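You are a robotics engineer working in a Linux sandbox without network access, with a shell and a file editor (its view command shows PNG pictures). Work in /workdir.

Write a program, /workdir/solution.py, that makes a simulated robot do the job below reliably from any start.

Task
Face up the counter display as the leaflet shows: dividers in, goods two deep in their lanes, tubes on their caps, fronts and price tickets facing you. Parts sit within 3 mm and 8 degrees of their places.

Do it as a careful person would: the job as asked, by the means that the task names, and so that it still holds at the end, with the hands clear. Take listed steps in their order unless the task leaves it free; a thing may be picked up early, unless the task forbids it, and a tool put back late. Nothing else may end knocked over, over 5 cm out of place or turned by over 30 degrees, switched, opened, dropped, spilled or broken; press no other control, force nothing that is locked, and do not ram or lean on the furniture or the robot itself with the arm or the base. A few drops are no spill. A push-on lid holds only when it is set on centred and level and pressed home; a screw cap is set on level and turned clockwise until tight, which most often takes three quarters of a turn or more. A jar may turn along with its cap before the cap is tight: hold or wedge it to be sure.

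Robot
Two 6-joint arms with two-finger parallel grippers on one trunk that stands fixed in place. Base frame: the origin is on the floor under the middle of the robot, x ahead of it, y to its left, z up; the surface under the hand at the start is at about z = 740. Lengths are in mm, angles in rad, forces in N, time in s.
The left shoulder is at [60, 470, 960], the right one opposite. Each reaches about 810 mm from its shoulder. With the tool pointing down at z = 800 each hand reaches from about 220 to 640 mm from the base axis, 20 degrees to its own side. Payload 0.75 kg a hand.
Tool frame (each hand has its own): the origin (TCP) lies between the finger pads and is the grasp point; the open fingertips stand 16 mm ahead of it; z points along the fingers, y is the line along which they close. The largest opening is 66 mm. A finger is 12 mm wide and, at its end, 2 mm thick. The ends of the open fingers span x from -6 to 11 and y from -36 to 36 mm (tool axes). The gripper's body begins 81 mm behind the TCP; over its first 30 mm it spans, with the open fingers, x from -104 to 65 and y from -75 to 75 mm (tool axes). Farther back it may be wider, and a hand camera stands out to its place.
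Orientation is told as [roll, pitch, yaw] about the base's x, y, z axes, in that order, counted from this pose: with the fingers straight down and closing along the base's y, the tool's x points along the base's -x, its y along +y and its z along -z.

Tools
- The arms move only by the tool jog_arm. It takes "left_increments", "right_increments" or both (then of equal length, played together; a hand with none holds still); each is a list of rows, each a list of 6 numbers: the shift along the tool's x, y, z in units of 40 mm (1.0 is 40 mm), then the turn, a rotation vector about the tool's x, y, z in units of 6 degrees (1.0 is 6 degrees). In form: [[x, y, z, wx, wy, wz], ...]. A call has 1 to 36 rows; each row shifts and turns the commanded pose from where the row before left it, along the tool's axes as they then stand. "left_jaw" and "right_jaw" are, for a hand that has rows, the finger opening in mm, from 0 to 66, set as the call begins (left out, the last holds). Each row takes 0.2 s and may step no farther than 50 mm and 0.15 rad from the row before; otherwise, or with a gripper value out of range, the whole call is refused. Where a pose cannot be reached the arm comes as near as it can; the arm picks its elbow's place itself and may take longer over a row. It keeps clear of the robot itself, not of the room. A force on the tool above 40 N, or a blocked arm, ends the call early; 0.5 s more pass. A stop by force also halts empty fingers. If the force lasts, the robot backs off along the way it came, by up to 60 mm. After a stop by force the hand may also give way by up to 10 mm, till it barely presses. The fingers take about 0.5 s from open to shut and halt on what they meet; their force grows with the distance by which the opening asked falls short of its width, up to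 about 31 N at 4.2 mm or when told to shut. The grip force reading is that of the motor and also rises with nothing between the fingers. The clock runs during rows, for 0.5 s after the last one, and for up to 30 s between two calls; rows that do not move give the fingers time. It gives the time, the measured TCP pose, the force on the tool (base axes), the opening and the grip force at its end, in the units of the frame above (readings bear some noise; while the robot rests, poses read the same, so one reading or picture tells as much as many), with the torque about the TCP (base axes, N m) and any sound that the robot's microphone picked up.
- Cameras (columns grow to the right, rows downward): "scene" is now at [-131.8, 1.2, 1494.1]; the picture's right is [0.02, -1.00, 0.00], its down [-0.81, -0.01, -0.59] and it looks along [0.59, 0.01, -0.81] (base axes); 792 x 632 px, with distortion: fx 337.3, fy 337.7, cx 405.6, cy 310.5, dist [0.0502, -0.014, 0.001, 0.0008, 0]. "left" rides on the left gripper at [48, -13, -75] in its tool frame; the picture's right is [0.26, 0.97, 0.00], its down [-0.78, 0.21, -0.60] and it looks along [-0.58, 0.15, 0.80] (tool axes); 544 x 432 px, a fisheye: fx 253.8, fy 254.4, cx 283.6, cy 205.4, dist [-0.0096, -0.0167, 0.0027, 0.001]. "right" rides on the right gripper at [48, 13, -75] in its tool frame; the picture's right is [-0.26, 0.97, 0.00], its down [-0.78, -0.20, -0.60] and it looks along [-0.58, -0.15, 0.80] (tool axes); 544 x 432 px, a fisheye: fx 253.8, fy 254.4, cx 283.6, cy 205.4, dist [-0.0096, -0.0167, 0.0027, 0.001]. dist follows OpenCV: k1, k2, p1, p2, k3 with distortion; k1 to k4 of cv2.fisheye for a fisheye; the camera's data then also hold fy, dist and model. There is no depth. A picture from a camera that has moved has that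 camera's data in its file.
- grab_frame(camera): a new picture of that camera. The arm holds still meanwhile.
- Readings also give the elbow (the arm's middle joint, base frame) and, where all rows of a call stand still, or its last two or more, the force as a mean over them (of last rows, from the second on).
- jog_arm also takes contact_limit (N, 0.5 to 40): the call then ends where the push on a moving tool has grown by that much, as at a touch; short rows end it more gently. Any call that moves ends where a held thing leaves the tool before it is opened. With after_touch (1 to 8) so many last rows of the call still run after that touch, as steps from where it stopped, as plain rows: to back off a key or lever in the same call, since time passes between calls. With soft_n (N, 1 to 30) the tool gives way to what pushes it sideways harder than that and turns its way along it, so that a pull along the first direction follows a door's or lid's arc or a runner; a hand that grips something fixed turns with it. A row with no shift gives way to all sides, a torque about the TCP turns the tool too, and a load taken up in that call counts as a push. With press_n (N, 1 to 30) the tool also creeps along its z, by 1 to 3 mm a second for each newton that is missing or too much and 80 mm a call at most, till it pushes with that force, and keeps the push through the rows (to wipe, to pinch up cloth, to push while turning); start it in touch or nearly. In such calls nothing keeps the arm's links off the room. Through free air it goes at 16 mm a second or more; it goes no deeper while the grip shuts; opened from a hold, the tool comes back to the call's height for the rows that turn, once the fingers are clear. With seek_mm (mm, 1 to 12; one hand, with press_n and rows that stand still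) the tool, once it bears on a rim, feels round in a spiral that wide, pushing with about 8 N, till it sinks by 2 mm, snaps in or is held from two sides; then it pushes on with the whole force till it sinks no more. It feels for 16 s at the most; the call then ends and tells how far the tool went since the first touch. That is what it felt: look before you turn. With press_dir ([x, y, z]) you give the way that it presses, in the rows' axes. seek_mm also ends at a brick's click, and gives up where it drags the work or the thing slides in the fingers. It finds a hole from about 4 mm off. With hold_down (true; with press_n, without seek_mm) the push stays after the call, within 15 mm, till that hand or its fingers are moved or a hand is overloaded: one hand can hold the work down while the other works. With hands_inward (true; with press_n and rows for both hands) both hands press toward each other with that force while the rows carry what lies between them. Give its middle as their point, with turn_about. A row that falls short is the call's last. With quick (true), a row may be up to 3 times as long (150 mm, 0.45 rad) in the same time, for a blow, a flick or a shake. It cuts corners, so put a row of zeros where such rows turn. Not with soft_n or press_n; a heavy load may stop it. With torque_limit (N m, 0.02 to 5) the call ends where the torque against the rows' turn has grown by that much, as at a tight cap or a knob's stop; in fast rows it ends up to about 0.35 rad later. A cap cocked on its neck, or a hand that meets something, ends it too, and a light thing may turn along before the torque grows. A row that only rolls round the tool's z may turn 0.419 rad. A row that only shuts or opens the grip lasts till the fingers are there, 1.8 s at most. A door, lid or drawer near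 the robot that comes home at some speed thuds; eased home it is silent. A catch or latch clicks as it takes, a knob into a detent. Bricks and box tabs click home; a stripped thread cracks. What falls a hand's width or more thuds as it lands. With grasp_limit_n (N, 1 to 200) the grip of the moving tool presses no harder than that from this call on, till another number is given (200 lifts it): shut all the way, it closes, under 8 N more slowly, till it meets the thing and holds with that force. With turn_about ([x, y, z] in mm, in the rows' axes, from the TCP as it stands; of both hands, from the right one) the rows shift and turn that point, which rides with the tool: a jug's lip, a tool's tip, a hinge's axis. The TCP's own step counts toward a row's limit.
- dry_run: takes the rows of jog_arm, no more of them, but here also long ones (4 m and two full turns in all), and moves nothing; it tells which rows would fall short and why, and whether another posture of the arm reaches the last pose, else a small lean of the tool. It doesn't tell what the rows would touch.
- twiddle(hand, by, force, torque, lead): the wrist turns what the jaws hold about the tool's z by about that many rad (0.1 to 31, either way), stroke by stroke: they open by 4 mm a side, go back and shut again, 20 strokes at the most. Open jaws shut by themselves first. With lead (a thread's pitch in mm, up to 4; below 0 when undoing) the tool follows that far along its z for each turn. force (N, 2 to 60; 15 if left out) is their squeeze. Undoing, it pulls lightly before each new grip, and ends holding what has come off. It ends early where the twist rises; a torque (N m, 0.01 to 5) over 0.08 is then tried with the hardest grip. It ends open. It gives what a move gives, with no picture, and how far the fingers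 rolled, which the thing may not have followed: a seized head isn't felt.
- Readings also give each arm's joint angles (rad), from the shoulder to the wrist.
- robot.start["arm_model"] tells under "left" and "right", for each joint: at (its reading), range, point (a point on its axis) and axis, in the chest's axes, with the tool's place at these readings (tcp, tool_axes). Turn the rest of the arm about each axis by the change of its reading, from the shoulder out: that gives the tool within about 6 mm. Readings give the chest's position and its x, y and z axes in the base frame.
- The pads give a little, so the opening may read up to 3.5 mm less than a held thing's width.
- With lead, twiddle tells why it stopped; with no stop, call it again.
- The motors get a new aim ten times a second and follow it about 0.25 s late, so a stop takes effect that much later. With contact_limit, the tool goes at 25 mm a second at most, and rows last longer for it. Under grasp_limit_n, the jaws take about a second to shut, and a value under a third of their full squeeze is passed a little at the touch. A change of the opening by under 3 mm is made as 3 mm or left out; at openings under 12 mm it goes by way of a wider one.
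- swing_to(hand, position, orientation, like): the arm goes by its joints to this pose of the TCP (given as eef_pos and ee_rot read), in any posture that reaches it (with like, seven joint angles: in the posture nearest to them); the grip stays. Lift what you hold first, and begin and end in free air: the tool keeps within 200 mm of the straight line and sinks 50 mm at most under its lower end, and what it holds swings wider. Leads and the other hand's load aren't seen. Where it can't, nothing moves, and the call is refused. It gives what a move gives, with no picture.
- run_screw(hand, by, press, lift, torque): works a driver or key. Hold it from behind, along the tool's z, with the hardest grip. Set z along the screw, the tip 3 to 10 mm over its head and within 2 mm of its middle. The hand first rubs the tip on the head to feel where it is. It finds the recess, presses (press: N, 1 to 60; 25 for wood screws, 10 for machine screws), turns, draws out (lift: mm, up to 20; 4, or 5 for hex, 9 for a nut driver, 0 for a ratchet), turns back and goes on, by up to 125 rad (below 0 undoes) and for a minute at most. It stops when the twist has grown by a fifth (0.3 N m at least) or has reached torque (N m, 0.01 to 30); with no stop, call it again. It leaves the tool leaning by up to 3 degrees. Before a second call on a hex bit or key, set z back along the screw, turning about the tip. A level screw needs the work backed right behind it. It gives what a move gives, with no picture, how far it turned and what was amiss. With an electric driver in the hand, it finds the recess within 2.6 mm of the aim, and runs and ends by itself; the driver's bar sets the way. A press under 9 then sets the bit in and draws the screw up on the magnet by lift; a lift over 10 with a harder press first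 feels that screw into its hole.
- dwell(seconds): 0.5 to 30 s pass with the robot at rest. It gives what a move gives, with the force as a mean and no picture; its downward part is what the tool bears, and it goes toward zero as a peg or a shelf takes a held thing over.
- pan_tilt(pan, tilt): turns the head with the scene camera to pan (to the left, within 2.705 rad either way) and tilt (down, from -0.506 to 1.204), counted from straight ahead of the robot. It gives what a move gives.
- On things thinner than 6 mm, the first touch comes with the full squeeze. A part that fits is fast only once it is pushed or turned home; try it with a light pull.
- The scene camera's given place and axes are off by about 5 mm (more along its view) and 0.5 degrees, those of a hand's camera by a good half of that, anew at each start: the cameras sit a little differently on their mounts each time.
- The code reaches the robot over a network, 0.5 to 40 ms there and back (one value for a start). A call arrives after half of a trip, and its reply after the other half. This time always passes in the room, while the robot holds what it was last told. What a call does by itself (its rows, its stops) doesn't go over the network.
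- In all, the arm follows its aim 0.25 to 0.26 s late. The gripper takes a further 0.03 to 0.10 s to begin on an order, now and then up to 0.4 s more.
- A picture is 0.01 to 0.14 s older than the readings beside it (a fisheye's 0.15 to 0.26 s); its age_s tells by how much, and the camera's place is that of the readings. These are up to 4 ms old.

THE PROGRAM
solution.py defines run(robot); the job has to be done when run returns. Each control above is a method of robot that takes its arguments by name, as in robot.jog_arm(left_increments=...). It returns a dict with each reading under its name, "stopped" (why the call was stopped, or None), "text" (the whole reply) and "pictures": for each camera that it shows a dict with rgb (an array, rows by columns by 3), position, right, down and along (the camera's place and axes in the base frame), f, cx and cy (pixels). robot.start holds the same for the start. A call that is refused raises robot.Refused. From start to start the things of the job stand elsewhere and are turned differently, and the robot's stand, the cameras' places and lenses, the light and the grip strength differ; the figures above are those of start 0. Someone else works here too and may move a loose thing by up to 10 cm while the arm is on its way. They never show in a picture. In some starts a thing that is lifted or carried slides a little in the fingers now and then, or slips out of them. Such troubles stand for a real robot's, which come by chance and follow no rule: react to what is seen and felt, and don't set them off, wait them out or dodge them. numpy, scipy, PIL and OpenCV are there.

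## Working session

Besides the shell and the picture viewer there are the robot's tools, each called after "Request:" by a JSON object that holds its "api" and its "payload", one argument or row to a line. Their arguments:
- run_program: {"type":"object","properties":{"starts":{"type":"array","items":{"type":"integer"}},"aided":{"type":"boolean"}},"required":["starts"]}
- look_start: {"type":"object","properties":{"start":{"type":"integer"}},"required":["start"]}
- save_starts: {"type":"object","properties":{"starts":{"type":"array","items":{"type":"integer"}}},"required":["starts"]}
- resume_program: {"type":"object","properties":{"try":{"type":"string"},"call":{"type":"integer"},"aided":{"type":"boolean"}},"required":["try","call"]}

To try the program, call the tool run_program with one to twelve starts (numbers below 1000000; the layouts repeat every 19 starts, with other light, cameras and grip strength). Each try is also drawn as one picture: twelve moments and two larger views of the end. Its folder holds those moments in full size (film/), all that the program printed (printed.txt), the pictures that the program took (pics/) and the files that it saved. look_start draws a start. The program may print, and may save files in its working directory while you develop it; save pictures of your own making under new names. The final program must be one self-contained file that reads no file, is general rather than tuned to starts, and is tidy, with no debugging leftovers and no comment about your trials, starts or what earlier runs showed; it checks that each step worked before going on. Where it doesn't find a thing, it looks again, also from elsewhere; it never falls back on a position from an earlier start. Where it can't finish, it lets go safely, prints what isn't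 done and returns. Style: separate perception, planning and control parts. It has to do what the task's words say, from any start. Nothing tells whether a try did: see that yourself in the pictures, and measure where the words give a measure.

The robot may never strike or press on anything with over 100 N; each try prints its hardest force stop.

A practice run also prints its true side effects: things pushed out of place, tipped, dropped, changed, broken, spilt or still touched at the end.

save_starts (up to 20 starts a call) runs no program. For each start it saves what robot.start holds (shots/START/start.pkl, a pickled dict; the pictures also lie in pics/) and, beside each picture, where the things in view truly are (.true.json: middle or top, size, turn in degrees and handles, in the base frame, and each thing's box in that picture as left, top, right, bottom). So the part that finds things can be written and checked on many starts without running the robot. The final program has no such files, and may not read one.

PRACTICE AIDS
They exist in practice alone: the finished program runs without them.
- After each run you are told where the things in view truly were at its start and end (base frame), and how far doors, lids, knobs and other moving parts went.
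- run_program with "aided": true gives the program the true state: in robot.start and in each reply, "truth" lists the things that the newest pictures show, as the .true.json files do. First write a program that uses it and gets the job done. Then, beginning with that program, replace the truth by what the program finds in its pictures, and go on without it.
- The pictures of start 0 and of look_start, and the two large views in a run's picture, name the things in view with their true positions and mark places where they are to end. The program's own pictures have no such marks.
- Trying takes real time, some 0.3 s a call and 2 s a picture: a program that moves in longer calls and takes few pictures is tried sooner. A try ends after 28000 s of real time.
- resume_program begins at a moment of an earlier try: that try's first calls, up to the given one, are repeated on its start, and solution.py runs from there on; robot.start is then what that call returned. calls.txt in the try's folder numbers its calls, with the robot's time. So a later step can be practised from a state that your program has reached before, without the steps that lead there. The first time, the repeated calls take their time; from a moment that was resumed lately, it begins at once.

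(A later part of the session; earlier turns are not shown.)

```bash
cd /workdir; cat src/d_belief.py src/e_paths.py src/f_plans.py
```

```text
# ======================================================================
# Perception: what is where
# ======================================================================

RESTING = np.array([1, 1, 0.02, 0.0003, 0.0003, 0.015])
FREE = np.array([1, 1, 1, 0.015, 0.015, 0.015])
PICTURE_NOISE = np.array([0.12, 0.12, 0.12, 0.001, 0.001, 0.001])


class Belief:
    """A Kalman filter over all that is uncertain. Each owner keeps its own mean and is nudged from here."""

    def __init__(self):
        self.rows, self.covariance = {}, np.zeros((0, 0))

    def reset(self, owner, spread):
        if owner not in self.rows:
            self.rows[owner] = len(self.covariance) + np.arange(len(spread))
            self.covariance = np.pad(self.covariance, (0, len(spread)))
        self.loosen(owner, spread, np.zeros(len(spread)))

    def loosen(self, owner, spread, keep=None):
        rows = self.rows[owner]
        if keep is not None:
            self.covariance[rows] *= keep[:, None]
            self.covariance[:, rows] *= keep
        self.covariance[rows, rows] += np.square(spread)

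    def project(self, slopes):
        """The map from the state to the owners' pose errors, and their covariance as one picture sees them."""
        projection = np.zeros((6 * len(slopes), len(self.covariance)))
        for index, (owner, slope) in enumerate(slopes.items()):
            projection[6 * index:6 * index + 6, self.rows[owner]] = slope
        return projection, projection @ self.covariance @ projection.T + np.diag(np.tile(PICTURE_NOISE ** 2, len(slopes)))

    def absorb(self, projection, before, fit):
        gain = np.linalg.solve(before, projection @ self.covariance).T
        self.covariance -= gain @ (before - fit.covariance) @ gain.T
        self.covariance = (self.covariance + self.covariance.T) / 2
        step = gain @ fit.x
        for owner, rows in self.rows.items():
            owner.nudge(step[rows])


class HandSense:
    """Where a hand and its camera truly are: the motors' readings plus errors learned from pictures.

    The errors are the joints' zeros, their bending under load, a shift and turn of the tool, a shift and
    tilt of the shoulder, and a passing part that is forgotten as the arm moves.
    """
    DOUBT = np.r_[0.012, 0.012, 0.018, 0.04, 0.03, 0.05, 0.001, 0.005, 0.006, 0.006, [1.0] * 3, [0.004] * 3,
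                  [2.5] * 3, [0.002] * 2, 0.0015, 0.0015, 0.002, 0.003, 0.003, 0.003]

    def __init__(self, hand, belief):
        self.name, self.model, self.belief = hand, Kinematics(hand), belief
        self.errors, self.payload = np.zeros(len(self.DOUBT)), 0.0
        self.motors = self.last_seen = np.zeros(6)
        self.body = Body(hand_shape(WIDE_OPEN), pose())
        self.mount = pose()
        belief.reset(self, self.DOUBT)

    def effects(self, q):
        """How each error shows in the joint angles."""
        tool, slope, none = self.model.tool(q), self.model.jacobian(q), np.zeros((3, 3))
        tilts = np.vstack([np.cross(np.eye(3)[:2], tool[:3, 3] - self.model.shoulder).T, np.eye(3)[:, :2]])
        twists = np.c_[np.block([[tool[:3, :3], none], [none, tool[:3, :3]]]), np.eye(6)[:, :3], tilts]
        weighted = slope.T * [1, 1, 1, 4e4, 4e4, 4e4]
        return np.c_[np.eye(6), np.diag(self.model.torques(q, self.payload))[:, 1:5],
                     np.linalg.solve(weighted @ slope + 30 * np.eye(6), weighted @ twists), np.eye(6)]

    def motors_for(self, q):
        """The readings at which the arm truly has a posture."""
        return q - self.effects(q) @ self.errors

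    def update(self):
        self.q = self.motors
        for _ in range(2):
            self.q = self.motors + self.q - self.motors_for(self.q)
        self.body.local = self.model.tool(self.q)

    def nudge(self, step):
        self.errors += step
        self.update()

    def age(self):
        """Forget the passing errors as far as the arm has moved since its last picture."""
        keep = np.ones(len(self.DOUBT))
        keep[-6:] = 0.97 * np.exp(-np.linalg.norm(self.motors - self.last_seen) / 0.6)
        self.belief.loosen(self, self.DOUBT * np.sqrt(1.00002 - keep ** 2), keep)
        self.last_seen = self.motors
        self.nudge(self.errors * (keep - 1))

    def slope(self):
        return self.model.jacobian(self.q) @ self.effects(self.q)

    def find_mount(self, picture, reading):
        """Place the camera on the hand by the open fingers in its picture."""
        view, fingers = View(picture), Body(hand_shape(WIDE_OPEN), pose())
        view.gain = np.full(3, 190 / np.percentile(view.rgb, 85))
        told = inverse(reading) @ view.pose

        def place(x):
            view.pose = nudged(told, x)
        align([(view, [fingers], [fingers])], place, np.diag(np.repeat([2.0, 0.003], 3) ** 2), 0, (2, 1.5, 1, 0.5, 0.2, 0))
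        self.mount = view.pose


class HeadSense:
    """Where the scene camera truly is."""
    name, mount = "scene", pose()

    def __init__(self, picture, belief):
        self.body = Body(Shape([block((-1, 1), (-1, 1), (-9, -8), BLACK, False)]), View(picture).pose)
        self.nudge = self.body.nudge
        belief.reset(self, np.repeat([5.0, 0.009], 3))

    def age(self):
        pass

    @staticmethod
    def slope():
        return np.eye(6)


class Scene:
    """The display, the things and the rest of the table as the pictures have shown them."""

    def __init__(self):
        self.belief = Belief()
        self.display = Body(DISPLAY, pose())
        self.table = Body(TABLE, pose(), self.display)
        self.things, self.backdrop = [], []

    def bodies(self, but=()):
        return [b for b in [self.display, self.table] + self.backdrop + [t for t in self.things if not t.missing] if b not in but]

    def where(self, place):
        return self.display.pose @ place.local

    def offset(self, thing, place):
        """How far a thing's foot is from a place, and by which angle it is turned or tilted against it."""
        off = inverse(self.where(place)) @ thing.pose
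        return np.linalg.norm(off[:3, 3]), max(abs(wrap(yaw_of(off), thing.kind.period)), tilt_of(off))

    def add(self, kind, at, spread):
        self.things.append(Thing(kind.shape, at, kind=kind))
        self.belief.reset(self.things[-1], spread)
        return self.things[-1]

    def fit(self, sense, view, tracked, bodies, search):
        """Align a picture with the models; the scene itself stays as it is."""
        movers = [sense.body] + tracked
        origins = [body.local for body in movers]
        projection, covariance = self.belief.project({sense: sense.slope(), **{body: np.eye(6) for body in tracked}})

        def place(x):
            for body, origin, step in zip(movers, origins, x.reshape(-1, 6)):
                body.local = nudged(origin, step)
            view.pose = sense.body.pose @ sense.mount
        fit = align([(view, tracked, bodies)], place, covariance, search, (1, 0.6, 0.3, 0.15, 0, 0) if search else (2.2, 1, 0.4, 0, 0))
        place(0 * fit.x)
        return projection, covariance, fit

    def observe(self, sense, view, others=(), reach=430):
        """Learn from a picture. Gives for each body that should show clearly whether it does."""
        sense.age()
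        view.pose = sense.body.pose @ sense.mount
        bodies = self.bodies() + [sense.body, *others]
        balance(view, bodies)
        near = [b for b in [self.display] + self.things
                if b in bodies and np.linalg.norm(b.centre - view.pose[:3, 3]) < reach + b.shape.radius]
        tracked = [b for b in near if len(expected_edges(view, b, bodies).points) >= 10]
        for body in tracked:
            if body is not self.display:
                self.belief.loosen(body, 0.15 * (RESTING if body.carrier is None else FREE))
        seen = {}
        while tracked:
            tries = [self.fit(sense, view, tracked, bodies, 0)]
            if overall(tries[0][2]) < 0.6:
                tries.append(self.fit(sense, view, tracked, bodies, 40))
            projection, covariance, fit = max(tries, key=lambda result: overall(result[2]))
            seen.update({b: fit.support[b] for b in tracked if fit.count[b] >= 20})
            if min(fit.support.values()) >= 0.4:
                self.belief.absorb(projection, covariance, fit)
                break
            tracked = [b for b in tracked if fit.support[b] >= 0.4]
        view.pose = sense.body.pose @ sense.mount
        return seen


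def overall(fit):
    return sum(fit.support[b] * n for b, n in fit.count.items()) / max(sum(fit.count.values()), 1)


# ======================================================================
# Planning: paths
# ======================================================================

@dataclass
class Mover:
    """An arm, its finger gap and what it holds, among obstacles."""
    arm: Kinematics
    bodies: list
    gap: float = WIDE_OPEN
    load: Cloud = None
    in_hand: np.ndarray = None

    def clearance(self, q, limit=30.0):
        """The least room that arm, hand and load have in each of a stack of postures, up to a limit."""
        elbow, wrist, tool, _ = self.arm.links(np.atleast_2d(q))
        shoulder = self.arm.shoulder
        balls = np.stack([shoulder + (elbow - shoulder) * t for t in (0.4, 0.6, 0.8, 1)]
                         + [elbow + (wrist - elbow) * t for t in (0.15, 0.3, 0.45, 0.6, 0.75, 0.88, 1)]
                         + [wrist + 40 * tool[:, :3, 2]], 1)
        least = np.full(len(tool), float(limit))
        for body in self.bodies:
            hull = body.shape.hull
            local = transform(inverse(body.pose), balls)
            at, ball = np.nonzero(np.linalg.norm(local - hull.centre, axis=-1) < hull.radius + ARM_RADII + limit)
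            if len(at):
                np.minimum.at(least, at, hull.distance(local[at, ball]) - ARM_RADII[ball])
        parts = [(hand_cloud(self.arm.hand, round(self.gap)), tool)]
        if self.load is not None:
            parts.append((self.load, tool @ self.in_hand))
        for cloud, poses in parts:
            least = np.minimum(least, cloud.clearance(poses, self.bodies + [ROBOT_BASE], limit))
            apart = np.linalg.norm(transform(poses, cloud.centres)[:, :, None] - balls[:, None, :6], axis=-1)
            least = np.minimum(least, (apart - cloud.radii[:, None] - ARM_RADII[:6]).min((1, 2)) + 15)
        return least

    def tilt(self, q):
        return tilt_of(self.arm.tool(q) @ self.in_hand) if self.load is not None else np.zeros(len(q))

    def passable(self, a, b, room, tilt):
        """Whether the straight way between two postures keeps so much room; less will do near its ends."""
        count = 3 + int(np.abs(b - a) @ [35, 35, 25, 12, 18, 9])
        part = np.linspace(0, 1, count)
        way = a + part[:, None] * (b - a)
        if self.tilt(way).max() > tilt:
            return False
        ends = self.clearance(way[[0, -1]], room) - 2
        needed = np.minimum(room - 2, np.minimum(ends[0] + 40 * part, ends[1] + 40 * (1 - part)))
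        return all(np.all(self.clearance(way[k::4], room) >= needed[k::4]) for k in (2, 0, 1, 3) if k < count)

    def waypoints(self, a, b, count, rng):
        """Random postures above the table with the tool turned much as at either end."""
        ends = self.arm.tool(np.array([a, b]))
        mix = rng.random((count, 1))
        places = ends[0, :3, 3] * mix + ends[1, :3, 3] * (1 - mix) + rng.normal(0, 1, (count, 3)) * [90, 90, 0]
        places[:, 2] = rng.uniform(ends[:, 2, 3].min(), 1220, count)
        scale = rng.choice([0.2, 0.8, 2.0], count)
        turns = turn_z(rng.normal(0, scale)) @ turn_y(rng.normal(0, 0.15, count)) @ turn_x(rng.normal(0, 0.15, count))
        q = self.arm.solve(pose(turns @ ends[rng.integers(2, size=count), :3, :3], places)).reshape(-1, 6)
        raised = np.array([a, b])[rng.integers(2, size=count // 5)]
        raised[:, 1:3] += rng.normal((-0.3, 0.1), 0.2, (len(raised), 2))
        q = np.vstack([q, raised])
        return q[self.arm.slack(q) > 0.03]

    def route(self, a, b, rng):
        """Postures to pass on the way from a to b, ending with b; None if none is found."""
        level = self.tilt(np.array([a, b])).max()
        for count, room, tilt in ((0, 28, 0.4), (100, 28, 0.4), (250, 22, 0.7), (400, 14, 1.2)):
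            nodes = np.array([a, b])
            if count:
                more = self.waypoints(a, b, count, rng)
                nodes = np.vstack([nodes, more[(self.clearance(more, room) >= room) & (self.tilt(more) < level + tilt)]])
            cost = np.linalg.norm((nodes[:, None] - nodes) * JOINT_WEIGHT, axis=-1)
            cost, passed = cost + 0.15 * cost ** 2 + 0.3, set()
            for _ in range(1 + count // 2):
                total, before = dijkstra(cost, indices=0, return_predecessors=True)
                if np.isinf(total[1]):
                    break
                chain = [1]
                while chain[0]:
                    chain.insert(0, before[chain[0]])
                for i, j in zip(chain, chain[1:]):
                    if (i, j) not in passed and not self.passable(nodes[i], nodes[j], room, level + tilt):
                        cost[i, j] = cost[j, i] = np.inf
                        break
                    passed.add((i, j))
                else:
                    return nodes[chain[1:]]
        return None


# ======================================================================
# Planning: which hand takes what, how, and by way of which spots
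# ======================================================================

MODELS = tuple(Kinematics(hand) for hand in SIDES)
MARGIN = np.array([0.1, 0.08, 0.17, 0.1, 0.1, 0.1])
STANDOFF, TABLE_LIFT, HOP_COST = 90.0, 30.0, 5.0
GRIP, OUTSIDE, ABOVE, GATE = 0, 4, 6, 8
ANY_THING = Shape([block(TABLE_X, TABLE_Y, (0, 205))])


def stations(tools, lift):
    """Tool poses on the empty hand's way from a grasp (up to OUTSIDE) and on the loaded hand's (up to GATE)."""
    back = np.array([0, 12, 28, 55, STANDOFF, 0, 0, 25, 50])[:, None]
    up = np.array([0, 0, 0, 0, 0, 0.5, 1, 1, 1])[:, None] * lift
    return shifted(tools[..., None, :, :], up * UP - back * tools[..., None, :3, 2])


def reach(tools):
    """Postures for rows of tool poses, by arm and wrist bend, and the strain of each row."""
    q = np.swapaxes(np.stack([model.solve(tools) for model in MODELS]), -2, -3)
    room = np.minimum(q - JOINT_LOW, JOINT_HIGH - q).min(-2) / MARGIN
    room[..., 4] = np.minimum(room[..., 4], np.abs(q[..., 4]).min(-1) / 0.25)
    easy = (room.min(-1) > 1) & (np.ptp(q, axis=-2).max(-1) < 1.2)
    return q, np.where(easy, np.sum(np.maximum(room, 1) ** -2.0, -1), np.inf)


@dataclass
class Access:
    """The postures and cost of taking or leaving a thing at a pose, by arm, grasp and wrist bend."""
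    pose: np.ndarray
    lift: float
    postures: np.ndarray
    costs: np.ndarray


@dataclass
class Hop:
    """One carry of a thing: into its place, or else to a spot on the table; the goal is in the display's frame."""
    thing: Thing
    place: Place
    hand: str
    grasp: Grasp
    source: np.ndarray
    target: np.ndarray
    goal: np.ndarray
    lifts: tuple
    cost: float


class Planner:
    def __init__(self, scene, rng):
        self.scene, self.rng = scene, rng
        self.spot_tables = {}

    def access(self, kind, at, lift, bodies):
        q, costs = reach(stations(at @ kind.tools, lift))
        loose = [b for b in bodies if isinstance(b, Thing) and b.place is None]
        fixed = [b for b in bodies if b not in loose]
        gaps = np.array([grasp.gap for grasp in kind.grasps])
        for arm, gap in itertools.product(range(2), set(gaps)):
            grasp, bend = np.nonzero(np.isfinite(costs[arm]) & (gaps == gap)[:, None])
            if not len(grasp):
                continue
            ways = q[arm, grasp, bend]
            room = np.minimum(*[Mover(MODELS[arm], group, gap).clearance(ways.reshape(-1, 6), 20 + more) - more
                                for group, more in ((fixed, 0), (loose, 5))]).reshape(len(ways), -1).min(1)
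            carried = MODELS[arm].tool(ways[:, OUTSIDE + 1:]) @ inverse(kind.tools[grasp, None])
            free = kind.cloud.clearance(carried.reshape(-1, 4, 4), bodies, 5).reshape(len(ways), -1).min(1) > 1.5
            costs[arm, grasp, bend] += np.where(free & (room > 2.5), (7 / np.maximum(room, 1)) ** 2, np.inf)
        return Access(at, lift, q, costs + np.array([grasp.cost for grasp in kind.grasps])[:, None] / 2)

    def spots(self, kind):
        """Upright poses all over the table, and the strain of each by arm and grasp."""
        if kind not in self.spot_tables:
            x, y, yaw = self.rng.uniform((TABLE_X[0] + 45, -560, -np.pi), (300, 560, np.pi), (2500, 3)).T
            poses = self.scene.table.pose @ standing(x, y, 0, yaw)
            poses = poses[(np.abs(poses[:, 1, 3]) < 480) & (self.room_at(kind, poses, [self.scene.display]) > 12)]
            tools = stations(poses[:, None] @ kind.tools, TABLE_LIFT)[:, :, [GRIP, OUTSIDE, GATE]]
            strain = np.concatenate([reach(part)[1].min(-1) for part in np.array_split(tools, 12)], 1)
            self.spot_tables[kind] = poses, np.moveaxis(strain, 0, 1) + [grasp.cost / 2 for grasp in kind.grasps]
        return self.spot_tables[kind]

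    def room_at(self, kind, poses, bodies):
        """How far a thing standing at each pose would be from other bodies and from the table's edge."""
        inside = transform(inverse(self.scene.table.pose) @ poses, kind.shape.hull.points)
        edge = np.minimum(inside[..., 0] - TABLE_X[0], TABLE_Y[1] - np.abs(inside[..., 1])).min(1)
        return np.minimum(edge, kind.cloud.clearance(poses, [b for b in bodies if b is not self.scene.table], 70))

    def hop(self, thing, place, source, target, onward=0.0):
        """The best single carry between two accesses."""
        way = source.postures[:, :, :, None, GATE] - target.postures[:, :, None, :, GATE]
        costs = (source.costs[..., None] + target.costs[:, :, None]
                 + 0.25 * np.nan_to_num(np.linalg.norm(way * JOINT_WEIGHT, axis=-1)))
        arm, grasp, first, second = np.unravel_index(np.argmin(costs), costs.shape)
        if np.isinf(costs.min()):
            return None
        return Hop(thing, place, MODELS[arm].hand, thing.kind.grasps[grasp], source.postures[arm, grasp, first],
                   target.postures[arm, grasp, second], inverse(self.scene.display.pose) @ target.pose,
                   (source.lift, target.lift), costs.min() + onward)

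    def relay(self, thing, source, finish, bodies, allowed=None):
        """The first hop of the cheapest chain of spots. finish: the last hop's cost by arm and grasp.

        With allowed, a mask of spots, the thing is only to be set aside on one of them.
        """
        poses, strain = self.spots(thing.kind)
        room = self.room_at(thing.kind, poses, bodies)
        crowding = np.where(room > 14, (25 / np.maximum(room, 1)) ** 2, np.inf)
        walk = np.linalg.norm(poses[:, :3, 3] - source.pose[:3, 3], axis=1) / 400
        strain, start, checked = strain.copy(), source.costs.min(-1), {}
        for _ in range(60):
            last = (strain + finish).min((1, 2)) + crowding
            middle = strain + last[:, None, None] + HOP_COST
            before = (strain + middle.min(0)).min((1, 2)) + crowding
            onward = np.minimum(last, before)
            if allowed is not None:
                onward = np.where(allowed, crowding + 0.3 * np.minimum(onward, 20), np.inf)
            total = (strain + start).min((1, 2)) + onward + walk
            chain = [np.argmin(total)]
            if np.isinf(total[chain[0]]):
                return None
            if allowed is None and before[chain[0]] < last[chain[0]]:
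                chain.append(np.argmin((middle + strain[chain[0]]).min((1, 2))))
            unchecked = [spot for spot in chain if spot not in checked]
            if not unchecked:
                return self.hop(thing, None, source, checked[chain[0]], onward[chain[0]] + HOP_COST)
            checked[unchecked[0]] = self.access(thing.kind, poses[unchecked[0]], TABLE_LIFT, bodies)
            strain[unchecked[0]] = checked[unchecked[0]].costs.min(-1)
        return None

    def entries(self, place, bodies):
        """The accesses to a place: one for each way round that the thing may sit."""
        at = self.scene.where(place)
        return [self.access(place.kind, at @ standing(0, 0, 0, yaw), place.lift, bodies)
                for yaw in np.arange(0, 2 * np.pi - 0.1, place.kind.period)]

    def exit(self, thing, bodies):
        lift = 56.0 if DISPLAY.hull.distance(transform(inverse(self.scene.display.pose), thing.pose[:3, 3])) < 3 else TABLE_LIFT
        return self.access(thing.kind, thing.pose, lift, bodies)

    def first_hops(self, jobs, ignored=()):
        """For pairs of a thing and a place, the first hop of a way that brings it there."""
        direct, others = [], []
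        for thing, place in jobs:
            bodies = self.scene.bodies(but=(thing, *ignored))
            source, targets = self.exit(thing, bodies), self.entries(place, bodies)
            direct += [hop for hop in (self.hop(thing, place, source, target) for target in targets) if hop]
            finish = np.min([target.costs.min(-1) for target in targets], 0)
            if np.isfinite(finish.min()) and np.isfinite(source.costs.min()):
                others.append((source.costs.min() + finish.min(), thing, source, finish, bodies))
        hops = direct
        for least, *job in sorted(others, key=lambda job: job[0]):
            if least + HOP_COST + 2 < min((hop.cost for hop in hops), default=np.inf):
                hops += filter(None, [self.relay(*job)])
        return sorted(hops, key=lambda hop: hop.cost)

    def vantage(self, sense, point, near, distance=280.0, azimuth=None):
        """A posture close to another from which the hand's camera sees a point, above all things."""
        count = 3000
        around = self.rng.uniform(-np.pi, np.pi, count) if azimuth is None else self.rng.normal(azimuth, 0.25, count)
        tilt, far = self.rng.uniform(0, 0.95, count), self.rng.uniform(0.75, 1.7, count) * distance
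        sight = turn_z(around) @ turn_y(np.pi - tilt) @ turn_z(self.rng.uniform(-np.pi, np.pi, count))
        cameras = pose(sight @ turn_x(self.rng.uniform(-0.35, 0.05, count)), point - far[:, None] * sight[..., 2])
        q = sense.model.solve(cameras @ inverse(sense.mount))
        cost = np.linalg.norm((q - near) * JOINT_WEIGHT, axis=-1) + 2 * np.abs(far / distance - 1)[:, None]
        usable = (sense.model.slack(q) > 0.12) & (np.abs(q[..., 4]) > 0.3)
        q = q[usable][np.argsort(cost[usable])]
        mover = Mover(sense.model, self.scene.backdrop + [Body(ANY_THING, self.scene.table.pose)])
        for part in np.array_split(q, 1 + len(q) // 100):
            free = part[mover.clearance(part, 25) >= 25] if len(part) else part
            if len(free):
                return free[0]
        return None
```

```bash
cd /workdir; cat src/g_arm.py src/h_skills.py; for f in bx.sh truth.py spy.py e5.py fake.py t2.py lib.py q.py rec.py; do echo "#### $f"; cat dev/$f; done
```

```text
# ======================================================================
# Control: one arm
# ======================================================================

SAG_PER_TORQUE = np.array([0.0, 2.85, 1.55, 11.0, 5.0, 0.0]) * 1e-3
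SAG_PER_LOAD = np.array([0.0, 10.0, 8.0, 10.0, 10.0, 0.0]) * 1e-3
PLAY = np.array([3.5, 8.5, 6.0, 4.2, 4.2, 4.0]) * 1e-3
PLAY_PER_TORQUE = np.array([0.0, 1.4, 0.7, 0.0, 0.0, 0.0]) * 1e-3


class Trouble(Exception):
    """A step did not work as planned."""


class Arm:
    """Moves one arm through true postures, leading its motors by their errors, sag and friction."""

    def __init__(self, robot, sense):
        self.robot, self.sense = robot, sense
        self.hand, self.model = sense.name, sense.model
        self.drift, self.ripple = np.zeros(6), np.zeros(6)
        self.read(robot.start)
        self.aim = None

    @property
    def q(self):
        return self.sense.q

    @property
    def pose(self):
        return self.sense.body.pose

    def read(self, reply):
        self.reply = reply
        turned = Rotation.from_euler("xyz", reply[f"{self.hand}_ee_rot"]).as_matrix()
        self.reading = pose(turned @ TOOL_DOWN, reply[f"{self.hand}_eef_pos"])
        self.gap = float(reply[f"{self.hand}_finger_gap"])
        q = np.delete(np.array(reply[f"{self.hand}_joint angles"], float), 2)
        weight = np.array([1, 1, 1, 120, 120, 120])[:, None]
        slope = self.model.jacobian(q) * weight
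        miss = difference(self.reading, self.model.tool(q)) * weight[:, 0]
        self.sense.motors = q + np.linalg.solve(slope.T @ slope + 3000 * np.eye(6), slope.T @ miss)
        self.sense.body.shape = hand_shape(round(self.gap))
        self.sense.update()

    def lag(self, q):
        """Where the joints rest relative to their aim: the middle of their play, and half its width."""
        own, loaded = self.model.torques(q), self.model.torques(q, self.sense.payload)
        return (SAG_PER_TORQUE * own + SAG_PER_LOAD * (loaded - own) + self.drift + self.ripple,
                PLAY + PLAY_PER_TORQUE * np.abs(loaded))

    def lead(self, path):
        """Aims that draw the motors along a path, and the way each goes last."""
        aims, way, last = [], np.zeros(6), self.sense.motors.copy()
        for q in path:
            moves = np.abs(q - last) > 6e-4
            way[moves], last[moves] = np.sign(q - last)[moves], q[moves]
            middle, play = self.lag(q)
            aims.append(q - middle + way * play)
        return aims, way

    def hold(self):
        """The aim that leaves the motors where they are."""
        return self.sense.motors - self.lag(self.sense.motors)[0]

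    def jog(self, aims, **options):
        """Send motor aims as rows of tool increments."""
        if self.aim is None:
            self.swing(self.hold())
        rows = []
        for aim in aims:
            for count in itertools.count(1):
                poses = self.model.tool(np.linspace(self.aim, aim, count + 1))
                steps = inverse(poses[:-1]) @ poses[1:]
                steps = np.c_[steps[:, :3, 3], turn_vector(steps[:, :3, :3])]
                if np.all(np.linalg.norm(steps.reshape(-1, 2, 3), axis=2) < (48, 0.145)):
                    break
            rows += (steps / np.repeat([40, 6 * DEG], 3)).tolist()
            self.aim = aim
        for first in range(0, len(rows), 36):
            self.read(self.robot.jog_arm(**{f"{self.hand}_increments": rows[first:first + 36]}, **options))
            self.check()

    def swing(self, aim):
        goal = self.model.tool(aim)
        try:
            self.read(self.robot.swing_to(
                hand=self.hand, position=goal[:3, 3].tolist(), like=np.insert(aim, 2, 0).tolist(),
                orientation=Rotation.from_matrix(goal[:3, :3] @ TOOL_DOWN).as_euler("xyz").tolist()))
        except self.robot.Refused as refusal:
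            raise Trouble(f"the {self.hand} arm cannot go there: {refusal}") from None
        self.aim = aim
        self.check()

    def check(self):
        reason = self.reply["stopped"]
        if reason:
            self.aim = None
            raise Trouble(f"the {self.hand} arm was stopped: {reason}")

    def follow(self, postures, free=True):
        """Pass through postures, one a row, and rest in the middle of the joints' play; learn from a free move."""
        path, start = [self.sense.motors_for(q) for q in postures], self.sense.motors
        self.ripple *= np.exp(-np.abs(path[-1] - start) / 0.1)
        aims, way = self.lead(path)
        self.jog([start + aims[0] - path[0]] + aims + [aims[-1], path[-1] - self.lag(path[-1])[0]])
        if free:
            miss = np.abs(way) * np.clip(self.sense.motors - path[-1], -0.02, 0.02)
            self.drift += 0.1 * miss
            self.ripple += 0.5 * miss

    def slide(self, *poses, step=8.0, free=True):
        """Move the tool along straight lines through poses."""
        path = [self.q]
        for goal in poses:
            line = self.model.line(path[-1], goal, step)
            if line is None:
                raise Trouble(f"the {self.hand} arm cannot follow a straight line there")
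            path += list(line)
        self.follow(path[1:], free)

    def travel(self, postures):
        """Go straight from posture to posture; a stretch with the wrist near straight is swung."""
        for goal in postures:
            start = self.q
            way = np.linspace(start, goal, 20)
            if np.abs(way[:, 4]).min() < 0.25:
                count = 1 + int(np.abs((goal - start) * JOINT_WEIGHT).max() / 0.5)
                for q in np.linspace(start, goal, count + 1)[1:]:
                    self.swing(self.lead([self.sense.motors_for(q)])[0][0])
                continue
            tools = self.model.tool(way)
            steps = inverse(tools[:-1]) @ tools[1:]
            count = 2 + int(max(np.linalg.norm(steps[:, :3, 3], axis=1).sum() / 35,
                                np.linalg.norm(turn_vector(steps[:, :3, :3]), axis=1).sum() / 0.11,
                                np.abs(goal - start).max() / 0.15))
            part = np.arange(1, count + 1) / count
            self.follow(start + (part - np.sin(2 * np.pi * part) / 20)[:, None] * (goal - start))

    def set_jaw(self, gap, **options):
        self.jog([self.hold()] * 4, **{f"{self.hand}_jaw": float(gap)}, **options)


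# ======================================================================
# Control: looking, picking and placing
# ======================================================================

PARK = np.array([-0.6, -0.6, 1.9, 0.0, 1.5, 0.0])
HOVER = 4.0


class Worker:
    """Both arms with their cameras, and the scene that they work in."""

    def __init__(self, robot):
        self.robot, self.rng = robot, np.random.default_rng(0)
        self.scene = Scene()
        self.planner = Planner(self.scene, self.rng)
        self.head = HeadSense(robot.start["pictures"]["scene"], self.scene.belief)
        self.arms = {hand: Arm(robot, HandSense(hand, self.scene.belief)) for hand in SIDES}
        for hand, arm in self.arms.items():
            arm.sense.find_mount(robot.start["pictures"][hand], arm.reading)

    def held(self, arm):
        return next((thing for thing in self.scene.things if thing.carrier is arm.sense.body), None)

    def picture(self, sense):
        return View(self.robot.grab_frame(camera=sense.name)["pictures"][sense.name])

    def look(self, arm, thing=None):
        """Take in a picture of the hand's camera; the thing, if given, has to be where it is believed to be."""
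        seen = self.scene.observe(arm.sense, self.picture(arm.sense))
        if thing is not None and seen.get(thing, 0) < 0.4:
            raise Trouble(f"the {thing.kind.name} is not where it was expected")

    def go(self, arm, q):
        """Travel to a posture through free air, with the other arm out of the way."""
        for other in self.arms.values():
            if other is not arm and q is not PARK:
                self.park(other)
        thing = self.held(arm)
        load = (thing.kind.cloud, thing.local) if thing else ()
        route = Mover(arm.model, self.scene.bodies(but=[thing]), arm.gap, *load).route(arm.q, q, self.rng)
        if route is None:
            raise Trouble(f"the {arm.hand} arm finds no free way")
        arm.travel(route)

    def park(self, arm):
        if np.abs(arm.q - PARK).max() > 0.15:
            self.go(arm, PARK)

    @staticmethod
    def miss(arm, goal, point):
        """How far a point on the tool is from where the goal pose has it; turns and height count less."""
        way = np.r_[transform(goal, point) - transform(arm.pose, point), difference(goal, arm.pose)[3:]]
        return np.linalg.norm(way * [1, 1, 0.5, 30, 30, 45])

    def settle(self, arm, goal, point=(0, 0, 0), within=0.7, tries=4):
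        for _ in range(tries):
            if self.miss(arm, goal, point) < within:
                break
            arm.slide(goal)

    def pick(self, arm, hop):
        thing, grasp = hop.thing, hop.grasp

        def tool(back):
            return thing.pose @ grasp.pose @ pose(None, (0, 0, -back))
        arm.set_jaw(grasp.gap)
        self.go(arm, hop.source[OUTSIDE])
        self.look(arm, thing)
        arm.slide(tool(36))
        self.look(arm, thing)
        self.settle(arm, tool(36), within=2)
        arm.slide(tool(0))
        self.settle(arm, tool(0), within=1.2, tries=2)
        arm.set_jaw(0)
        if not grasp.width - 4.5 < arm.gap < grasp.width + 4:
            raise Trouble(f"the fingers did not close on the {thing.kind.name}")
        thing.hand_over(arm.sense.body)
        thing.place = None
        thing.nudge(np.r_[0, -transform(thing.local, grasp.pose[:3, 3])[1], 0, 0, 0, 0])
        self.scene.belief.reset(thing, 2 * FREE)
        arm.sense.payload = thing.kind.mass
        arm.slide(*stations(arm.pose, hop.lifts[0])[[ABOVE, GATE]])
        self.look(arm, thing)

    def put(self, arm, hop):
        thing = hop.thing
        depth = hop.place.depth if hop.place else 0.0

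        def tool(up):
            goal = self.scene.display.pose @ hop.goal
            return shifted(goal, up * UP) @ inverse(thing.local)
        way = arm.model.track(stations(tool(0), hop.lifts[1])[[GATE]], hop.target[GATE])
        if way is None:
            raise Trouble(f"the {thing.kind.name} sits too far askew in the fingers")
        self.go(arm, way[0])
        self.look(arm, thing)
        arm.slide(tool(hop.lifts[1]), tool(depth + 14))
        self.look(arm, thing)
        for _ in range(4):
            self.settle(arm, tool(depth + HOVER), thing.local[:3, 3], 0.7 if hop.place else 2)
            self.look(arm, thing)
            if self.miss(arm, tool(depth + HOVER), thing.local[:3, 3]) < (1.1 if hop.place else 3):
                break
        arm.slide(tool(-2), step=2, free=False)
        self.look(arm, thing)
        arm.sense.payload = 0.0
        arm.set_jaw(hop.grasp.gap)
        thing.hand_over(None)
        goal = self.scene.display.pose @ hop.goal
        thing.local = standing(*thing.pose[:2, 3], goal[2, 3], yaw_of(thing.pose))
        thing.place = hop.place
        self.scene.belief.reset(thing, 1.5 * (FREE if depth else RESTING))
        arm.slide(arm.pose @ pose(None, (0, 0, -STANDOFF)))
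        self.look(arm, thing)
#### bx.sh
#!/bin/bash
cd /workdir; cat src/*.py dev/rec.py "${@/#/dev/}" > solution.py
#### truth.py


KINDS = {k.name: k for k in (DIVIDER,) + GOODS + TICKETS}
def true_pose(t):
    return standing(*t['centre'][:2], t['foot_top_z'][0] if 'foot_top_z' in t else t['centre'][2] - t['size'][2] / 2, (t['yaw'] + 90) * DEG)
def fill_from_truth(scene, truth, rng, noise=1.0):
    b = [t for t in truth if t['name'] == 'blue price ticket'][0]['centre']
    scene.display.local = standing(b[0], 50 * round((b[1] - 42.5) / 50), 740); scene.belief.reset(scene.display, 2 * RESTING * [1, 1, 1, 1, 1, .1])
    scene.backdrop = [Body(Shape([block((460, 700), (-650, 650), (0, 400), WALL_COLOUR, False)]), pose(), scene.display)]
    for t in truth:
        if t['name'] == 'leaflet':
            pts = [(x, y, z) for x in (-210, 210) for y, z in ((-97, 0), (97, 0), (60, 265), (70, 265))]
            scene.backdrop.append(Body(Shape([Solid(pts, (250, 250, 250), False)]), standing(*t['centre'][:2], 740, t['yaw'] * DEG)))
        elif t['name'] in KINDS:
            scene.add(KINDS[t['name']], nudged(true_pose(t), rng.normal(size=6) * RESTING * noise), 2.5 * RESTING)
#### spy.py


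import time
def fm(v, k=1): return ' '.join('%5.1f' % (x * k) for x in v)
def short(b): return ''.join(w[0] for w in b.kind.name.split()) if isinstance(b, Thing) else 'D'
def describe(hop):
    g = hop.grasp.pose; z = g[:3, 2]
    return '%-18s %s -> %-16s (%4.0f %4.0f %4.0f) %s h%3.0f tilt %2.0f az %4.0f cost %.1f' % (hop.thing.kind.name, np.round(hop.thing.pose[:2, 3]), hop.place.name if hop.place else 'spot', *hop.goal[:2, 3], yaw_of(hop.goal) / DEG, hop.hand[0], g[2, 3], np.arccos(-z[2]) / DEG, np.arctan2(-g[0, 1], g[1, 1]) / DEG + 180, hop.cost)
def truth_error(robot, scene, thing):
    tr = [t for t in robot.log[-1]['reply'].get('truth', []) if t['name'] == thing.kind.name]
    if not tr: return ''
    t = min(tr, key=lambda t: np.linalg.norm(t['centre'] - thing.centre))
    return 'err %s yaw %5.1f tilt %s/%.1f' % (fm(thing.centre - t['centre']), wrap(yaw_of(thing.pose) - (t['yaw'] + 90) * DEG, thing.kind.period) / DEG, t.get('tilt'), tilt_of(thing.pose) / DEG)
def spy(robot, worker):
    scene = worker.scene; observe = scene.observe; worker.focus = None
    def watched(sense, view, *a, **k):
        t0 = time.time(); before = sense.body.pose; seen = observe(sense, view, *a, **k); d = difference(sense.body.pose, before); f = worker.focus
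        robot.note(kind='pic', hand=sense.name, camera=view.pose, gain=view.gain, tool=sense.body.pose, gap=worker.arms[sense.name].gap if sense.name in SIDES else 0, display=scene.display.pose, things=[(t.kind.name, t.pose, t.missing) for t in scene.things])
        extra = ''
        if f is not None:
            extra = truth_error(robot, scene, f) + ' at %s' % fm((inverse(scene.display.pose) @ f.pose)[:3, 3])
            if f.carrier is not None:
                e = difference(f.local, inverse(worker.grasp.pose)); extra += ' in hand %s|%s' % (fm(transform(f.local, worker.grasp.pose[:3, 3])), fm(e[3:], 1 / DEG))
        print('  #%d %s d %.1f/%.1f [%s] %s %.1fs' % (len(robot.log), sense.name[0], np.linalg.norm(d[:3]), np.linalg.norm(d[3:]) / DEG, ' '.join('%s%s%.0f' % ('*' if b is f else '', short(b), 100 * v) for b, v in seen.items() if b is f or v < .5 or b is scene.display), extra, time.time() - t0))
        return seen
    scene.observe = watched
    for name in ('pick', 'put'):
        def wrapped(arm, hop, f=getattr(worker, name), name=name):
            worker.focus, worker.grasp = hop.thing, hop.grasp
            if name == 'pick': print('#%d t=%.0f' % (len(robot.log), arm.reply['t']), describe(hop))
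            f(arm, hop)
            if name == 'pick': print('  holds: gap %.1f (width %.1f) grip %.1f' % (arm.gap, hop.grasp.width, arm.reply[arm.hand + '_grasp_force']))
            elif hop.place: print('  placed: off %.1f mm %.1f deg' % tuple(np.array(scene.offset(hop.thing, hop.place)) / [1, DEG]))
        setattr(worker, name, wrapped)
#### e5.py


def run(robot):
    robot = Recorder(robot)
    try:
        w = Worker(robot); sc = w.scene; spy(robot, w)
        fill_from_truth(sc, robot.start['truth'], w.rng)
        for a in w.arms.values(): w.park(a)
        sc.things = []; fill_from_truth(sc, robot.grab_frame(camera='scene')['truth'], w.rng); print(len(sc.things), 'things')
        for a in w.arms.values():
            for az in (0, 1.0, -1.0):
                q = w.planner.vantage(a.sense, transform(sc.display.pose, (100, 0, 30)), a.q, 330, az)
                if q is not None: w.go(a, q); w.look(a)
        for step in (1, 2, 3):
            for n in range(10):
                jobs = [(t, p) for p in PLACES if p.step == step and not any(t.place is p for t in sc.things) for t in sc.things if t.kind is p.kind and t.place is None]
                hops = w.planner.first_hops(jobs) if jobs else []
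                if not hops: break
                hop = hops[0]; a = w.arms[hop.hand]
                w.pick(a, hop); w.put(a, hop)
    except Trouble as e: print('TROUBLE', e)
    finally: robot.save()
#### fake.py
import sys, pickle, json, time, numpy as np
sys.path.insert(0,'/workdir'); import solution as S
from scipy.spatial.transform import Rotation
class Fake:
    class Refused(Exception): pass
    def __init__(s, st):
        s.start=pickle.load(open(f'/workdir/shots/{st}/start.pkl','rb')); tr={}
        for c in ('scene','left','right'):
            for t in json.load(open(f'/workdir/shots/{st}/pics/000_{c}.true.json'))['things']: tr[(t['name'],*t['centre'])]=t
        s.start['truth']=s.truth=list(tr.values()); s.K={h:S.Kinematics(h) for h in S.SIDES}
        s.q={h:np.delete(np.array(s.start[h+'_joint angles']),2) for h in S.SIDES}; s.n=0; s.t=0; s.gap={h:66. for h in S.SIDES}
    def reply(s):
        s.n+=1; r={'stopped':None,'truth':s.truth,'t':s.t}
        for h in s.q:
            T=s.K[h].tool(s.q[h]); r[h+'_eef_pos']=T[:3,3]; r[h+'_ee_rot']=Rotation.from_matrix(T[:3,:3]@S.TOOL_DOWN).as_euler('xyz'); r[h+'_joint angles']=np.insert(s.q[h],2,0); r[h+'_finger_gap']=s.gap[h] or s.width; r[h+'_grasp_force']=0
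        return r
    def swing_to(s,hand,position,orientation,like): s.q[hand]=np.delete(np.array(like),2); s.t+=1.5; return s.reply()
    def grab_frame(s,camera): return dict(s.reply(),pictures=s.start['pictures'])
    def jog_arm(s,**kw):
        for h in s.q:
            s.gap[h]=kw.get(h+'_jaw',s.gap[h])
            for row in kw.get(h+'_increments',[]):
                row=np.array(row); T=s.K[h].tool(s.q[h])@S.pose(S.turn(row[3:]*6*S.DEG),row[:3]*40); o=s.K[h].solve(T); s.q[h]=o[np.argmin(np.abs(o-s.q[h]).max(1))]; s.t+=.2
        s.t+=.5
        return s.reply()
if __name__=='__main__':
    S.SAG_PER_TORQUE*=0; S.SAG_PER_LOAD*=0; S.Scene.observe=lambda s,*a,**k:{t:1 for t in s.things}; _p=S.Worker.pick
    def pick(s,arm,hop): f.width=hop.grasp.width; _p(s,arm,hop)
    S.Worker.pick=pick; t=time.time(); f=Fake(int(sys.argv[1])); S.run(f); print(f.n,'calls',f.t,'s sim',time.time()-t,'s')
#### t2.py
exec(open('lib.py').read()); exec(open('truth.py').read())
import sys
def start_truth(st):
    tr={}
    for c in ('scene','left','right'):
        for t in json.load(open(f'/workdir/shots/{st}/pics/000_{c}.true.json'))['things']: tr[(t['name'],*t['centre'])]=t
    return list(tr.values())
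def describe(hop):
    g=hop.grasp.pose; z=g[:3,2]
    return '%-18s %s -> %-16s (%4.0f %4.0f %4.0f) %s h%3.0f tilt %2.0f cost %.1f'%(hop.thing.kind.name,np.round(hop.thing.pose[:2,3]),hop.place.name if hop.place else 'spot',*hop.goal[:2,3],yaw_of(hop.goal)/DEG,hop.hand[0],g[2,3],np.arccos(-z[2])/DEG,hop.cost)
if __name__=='__main__':
  for k in KINDS.values():
    bad=[i for i,g in enumerate(k.grasps) if hand_cloud('left',g.gap).clearance(stations(g.pose,0)[:5],[Body(k.shape,pose())],9).min()<3]
    print(k.name,len(k.grasps),'self-colliding',bad)
  for st in map(int,sys.argv[1:]):
    rng=np.random.default_rng(0); sc=Scene(); fill_from_truth(sc,start_truth(st),rng,0); pl=Planner(sc,rng); print('start',st,len(sc.things),sc.display.pose[:2,3])
    for step in (1,2,3):
        for n in range(14):
            t0=time.time(); jobs=[(t,p) for p in PLACES if p.step==step and not any(t.place is p for t in sc.things) for t in sc.things if t.kind is p.kind and t.place is None]
            if not jobs: break
            hops=pl.first_hops(jobs)
            if not hops: print('  STUCK',[(t.kind.name,p.name) for t,p in jobs]); break
            h=hops[0]; print('  ',describe(h),'%.1fs'%(time.time()-t0)); h.thing.local=sc.display.pose@h.goal; h.thing.place=h.place
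#### lib.py
import glob, pickle, json, time, os
for _f in sorted(glob.glob('/workdir/src/*.py')): exec(compile(open(_f).read(), _f, 'exec'))
np.set_printoptions(precision=2, suppress=True, linewidth=170)
def load(run):
    return pickle.load(open(glob.glob(f'/workdir/runs/{run:03d}_*')[0]+'/log.pkl','rb')) if isinstance(run,int) else pickle.load(open(run+'/log.pkl','rb'))
def tile(ims,name,n=3):
    ims=list(ims)
    while len(ims)%n: ims.append(np.zeros_like(ims[0]))
    cv2.imwrite('/workdir/v/'+name,np.vstack([np.hstack(ims[i:i+n]) for i in range(0,len(ims),n)]))
def overlay(view,sets,scale=2):
    im=cv2.resize(np.clip(view.rgb[:,:,::-1]*view.gain[::-1],0,255).astype(np.uint8),None,fx=scale,fy=scale,interpolation=cv2.INTER_CUBIC)
    for e in sets:
        px=view.pixels(transform(e.body.pose,e.points))
        for i,p in enumerate(px):
            c=(0,255,255)
            if e.found is not None:
                r=abs((p-e.found[i])@e.normals[i]); c=(0,220,0) if r<1.2*e.noise[i] and e.weight[i]>.3 else (0,0,255) if e.weight[i]>.3 else (255,0,255)
            cv2.circle(im,tuple(np.rint(((p+.5)*scale-.5)*8).astype(int)),8,c,-1,cv2.LINE_AA,3)
    return im
def show(view,tracked,bodies,scale=2,reach=2):
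    sets=[expected_edges(view,b,bodies) for b in tracked]
    for e in sets: match_edges(view,e,reach*e.noise)
    return overlay(view,sets,scale)
def read_pose(r,h): return pose(Rotation.from_euler('xyz',r[h+'_ee_rot']).as_matrix()@TOOL_DOWN,r[h+'_eef_pos'])
def upright(view,at,fov=60,size=(260,400),im=None):
    eye=view.pose[:3,3]; z=unit(np.array(at)-eye); x=unit(np.cross(z,UP)); y=np.cross(z,x); f=size[1]/2/np.tan(fov*DEG/2)
    u,v=np.meshgrid(np.arange(size[0])-size[0]/2,np.arange(size[1])-size[1]/2)
    px=view.pixels(eye+u[...,None]*x+v[...,None]*y+f*z)
    return np.clip(view.sample(px)[:,:,::-1],0,255).astype(np.uint8).copy()
fm=lambda v,k=1:' '.join('%6.1f'%(x*k) for x in v)
exec(open('/workdir/dev/truth.py').read())
def replay(L,call):
    n=[n for n in L['notes'] if n['kind']=='pic' and n['call']==call][0]
    v=View(L['log'][call-1]['reply']['pictures'][n['hand']]); v.pose=n['camera']; v.gain=n['gain']
    B=[Body(DISPLAY,n['display'])]+[Body(KINDS[k].shape,p) for k,p,m in n['things'] if not m]
    al=B+[Body(TABLE,n['display'])]+([Body(hand_shape(round(n['gap'])),n['tool'])] if n['hand']!='scene' else [])
    return v,B,al
def pics(run,calls,n=3,scale=1,name='a.png',dots=True):
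    L=load(run); ims=[]
    for c in calls:
        v,B,al=replay(L,c); im=show(v,B if dots else [],al,scale); im=cv2.resize(im,(int(544*scale),int(432*scale))); cv2.putText(im,str(c),(4,22),0,.7,(0,255,255),2); ims.append(im)
    tile(ims,name,n)
def calls(run,a,b):
    L=load(run)
    for i in range(a,b+1):
        e=L['log'][i-1]; r=e.get('reply',{}); h=e['kw'].get('hand') or e['kw'].get('camera') or [k for k in e['kw'] if 'incr' in k][0].split('_')[0]
        if e['name']=='grab_frame': print(i,'pic'); continue
        if not r: print(i,e); continue
        print(i,e['name'][:5],h[0],len(e['kw'].get(h+'_increments',[])),e['kw'].get(h+'_jaw',''),'pos',fm(r[h+'_eef_pos']),'rot',fm(r[h+'_ee_rot'],57.3),'F',fm(r[h+'_force']),'gap',r[h+'_finger_gap'],r[h+'_grasp_force'],r['stopped'] or '',r.get('sound',''))
def truth_at(L,call):
    tr=[]
    for e in L['log'][:call][::-1]:
        if 'reply' in e and e['name']=='grab_frame': return e['reply']['truth']
def single(L,call,name,near,spread=3,fix=None):
    v,B,al=replay(L,call); D=B[0]; b=min([b for b in B if b.shape is KINDS[name].shape],key=lambda b:np.linalg.norm((inverse(D.pose)@b.pose)[:2,3]-near[:2]))
    c0=v.pose; b0=D.pose@standing(*near); hand=al[-1]; m=inverse(c0)@hand.pose
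    if fix: fix(B)
    def place(x): v.pose=nudged(c0,x[:6]); hand.local=v.pose@m; b.local=nudged(b0,x[6:])
    f=align([(v,[D,b],al)],place,np.diag(np.r_[1.5,1.5,1.5,.005,.005,.005,RESTING*spread]**2),0,(2,1,.4,0,0))
    return f,v,b,D,al
#### q.py
import sys; exec(open('/workdir/dev/lib.py').read()); exec(sys.argv[1])
#### rec.py


class Recorder:
    def __init__(self, robot):
        self._r, self.log, self.start, self.Refused = robot, [], robot.start, robot.Refused
        self.notes = []
    def __getattr__(self, name):
        f = getattr(self._r, name)
        def call(**kw):
            e = dict(name=name, kw=kw); self.log.append(e)
            try: e['reply'] = f(**kw)
            except self.Refused as x:
                e['refused'] = str(x); print('REFUSED', name, x); raise
            if e['reply'].get('stopped'): print('STOPPED', len(self.log), name, e['reply']['stopped'])
            return e['reply']
        return call
    def note(self, **kw):
        self.notes.append(dict(call=len(self.log), **kw))
    def save(self):
        import pickle
        pickle.dump(dict(start=self.start, log=self.log, notes=self.notes), open('log.pkl', 'wb'))
np.set_printoptions(precision=2, suppress=True, linewidth=170)
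```

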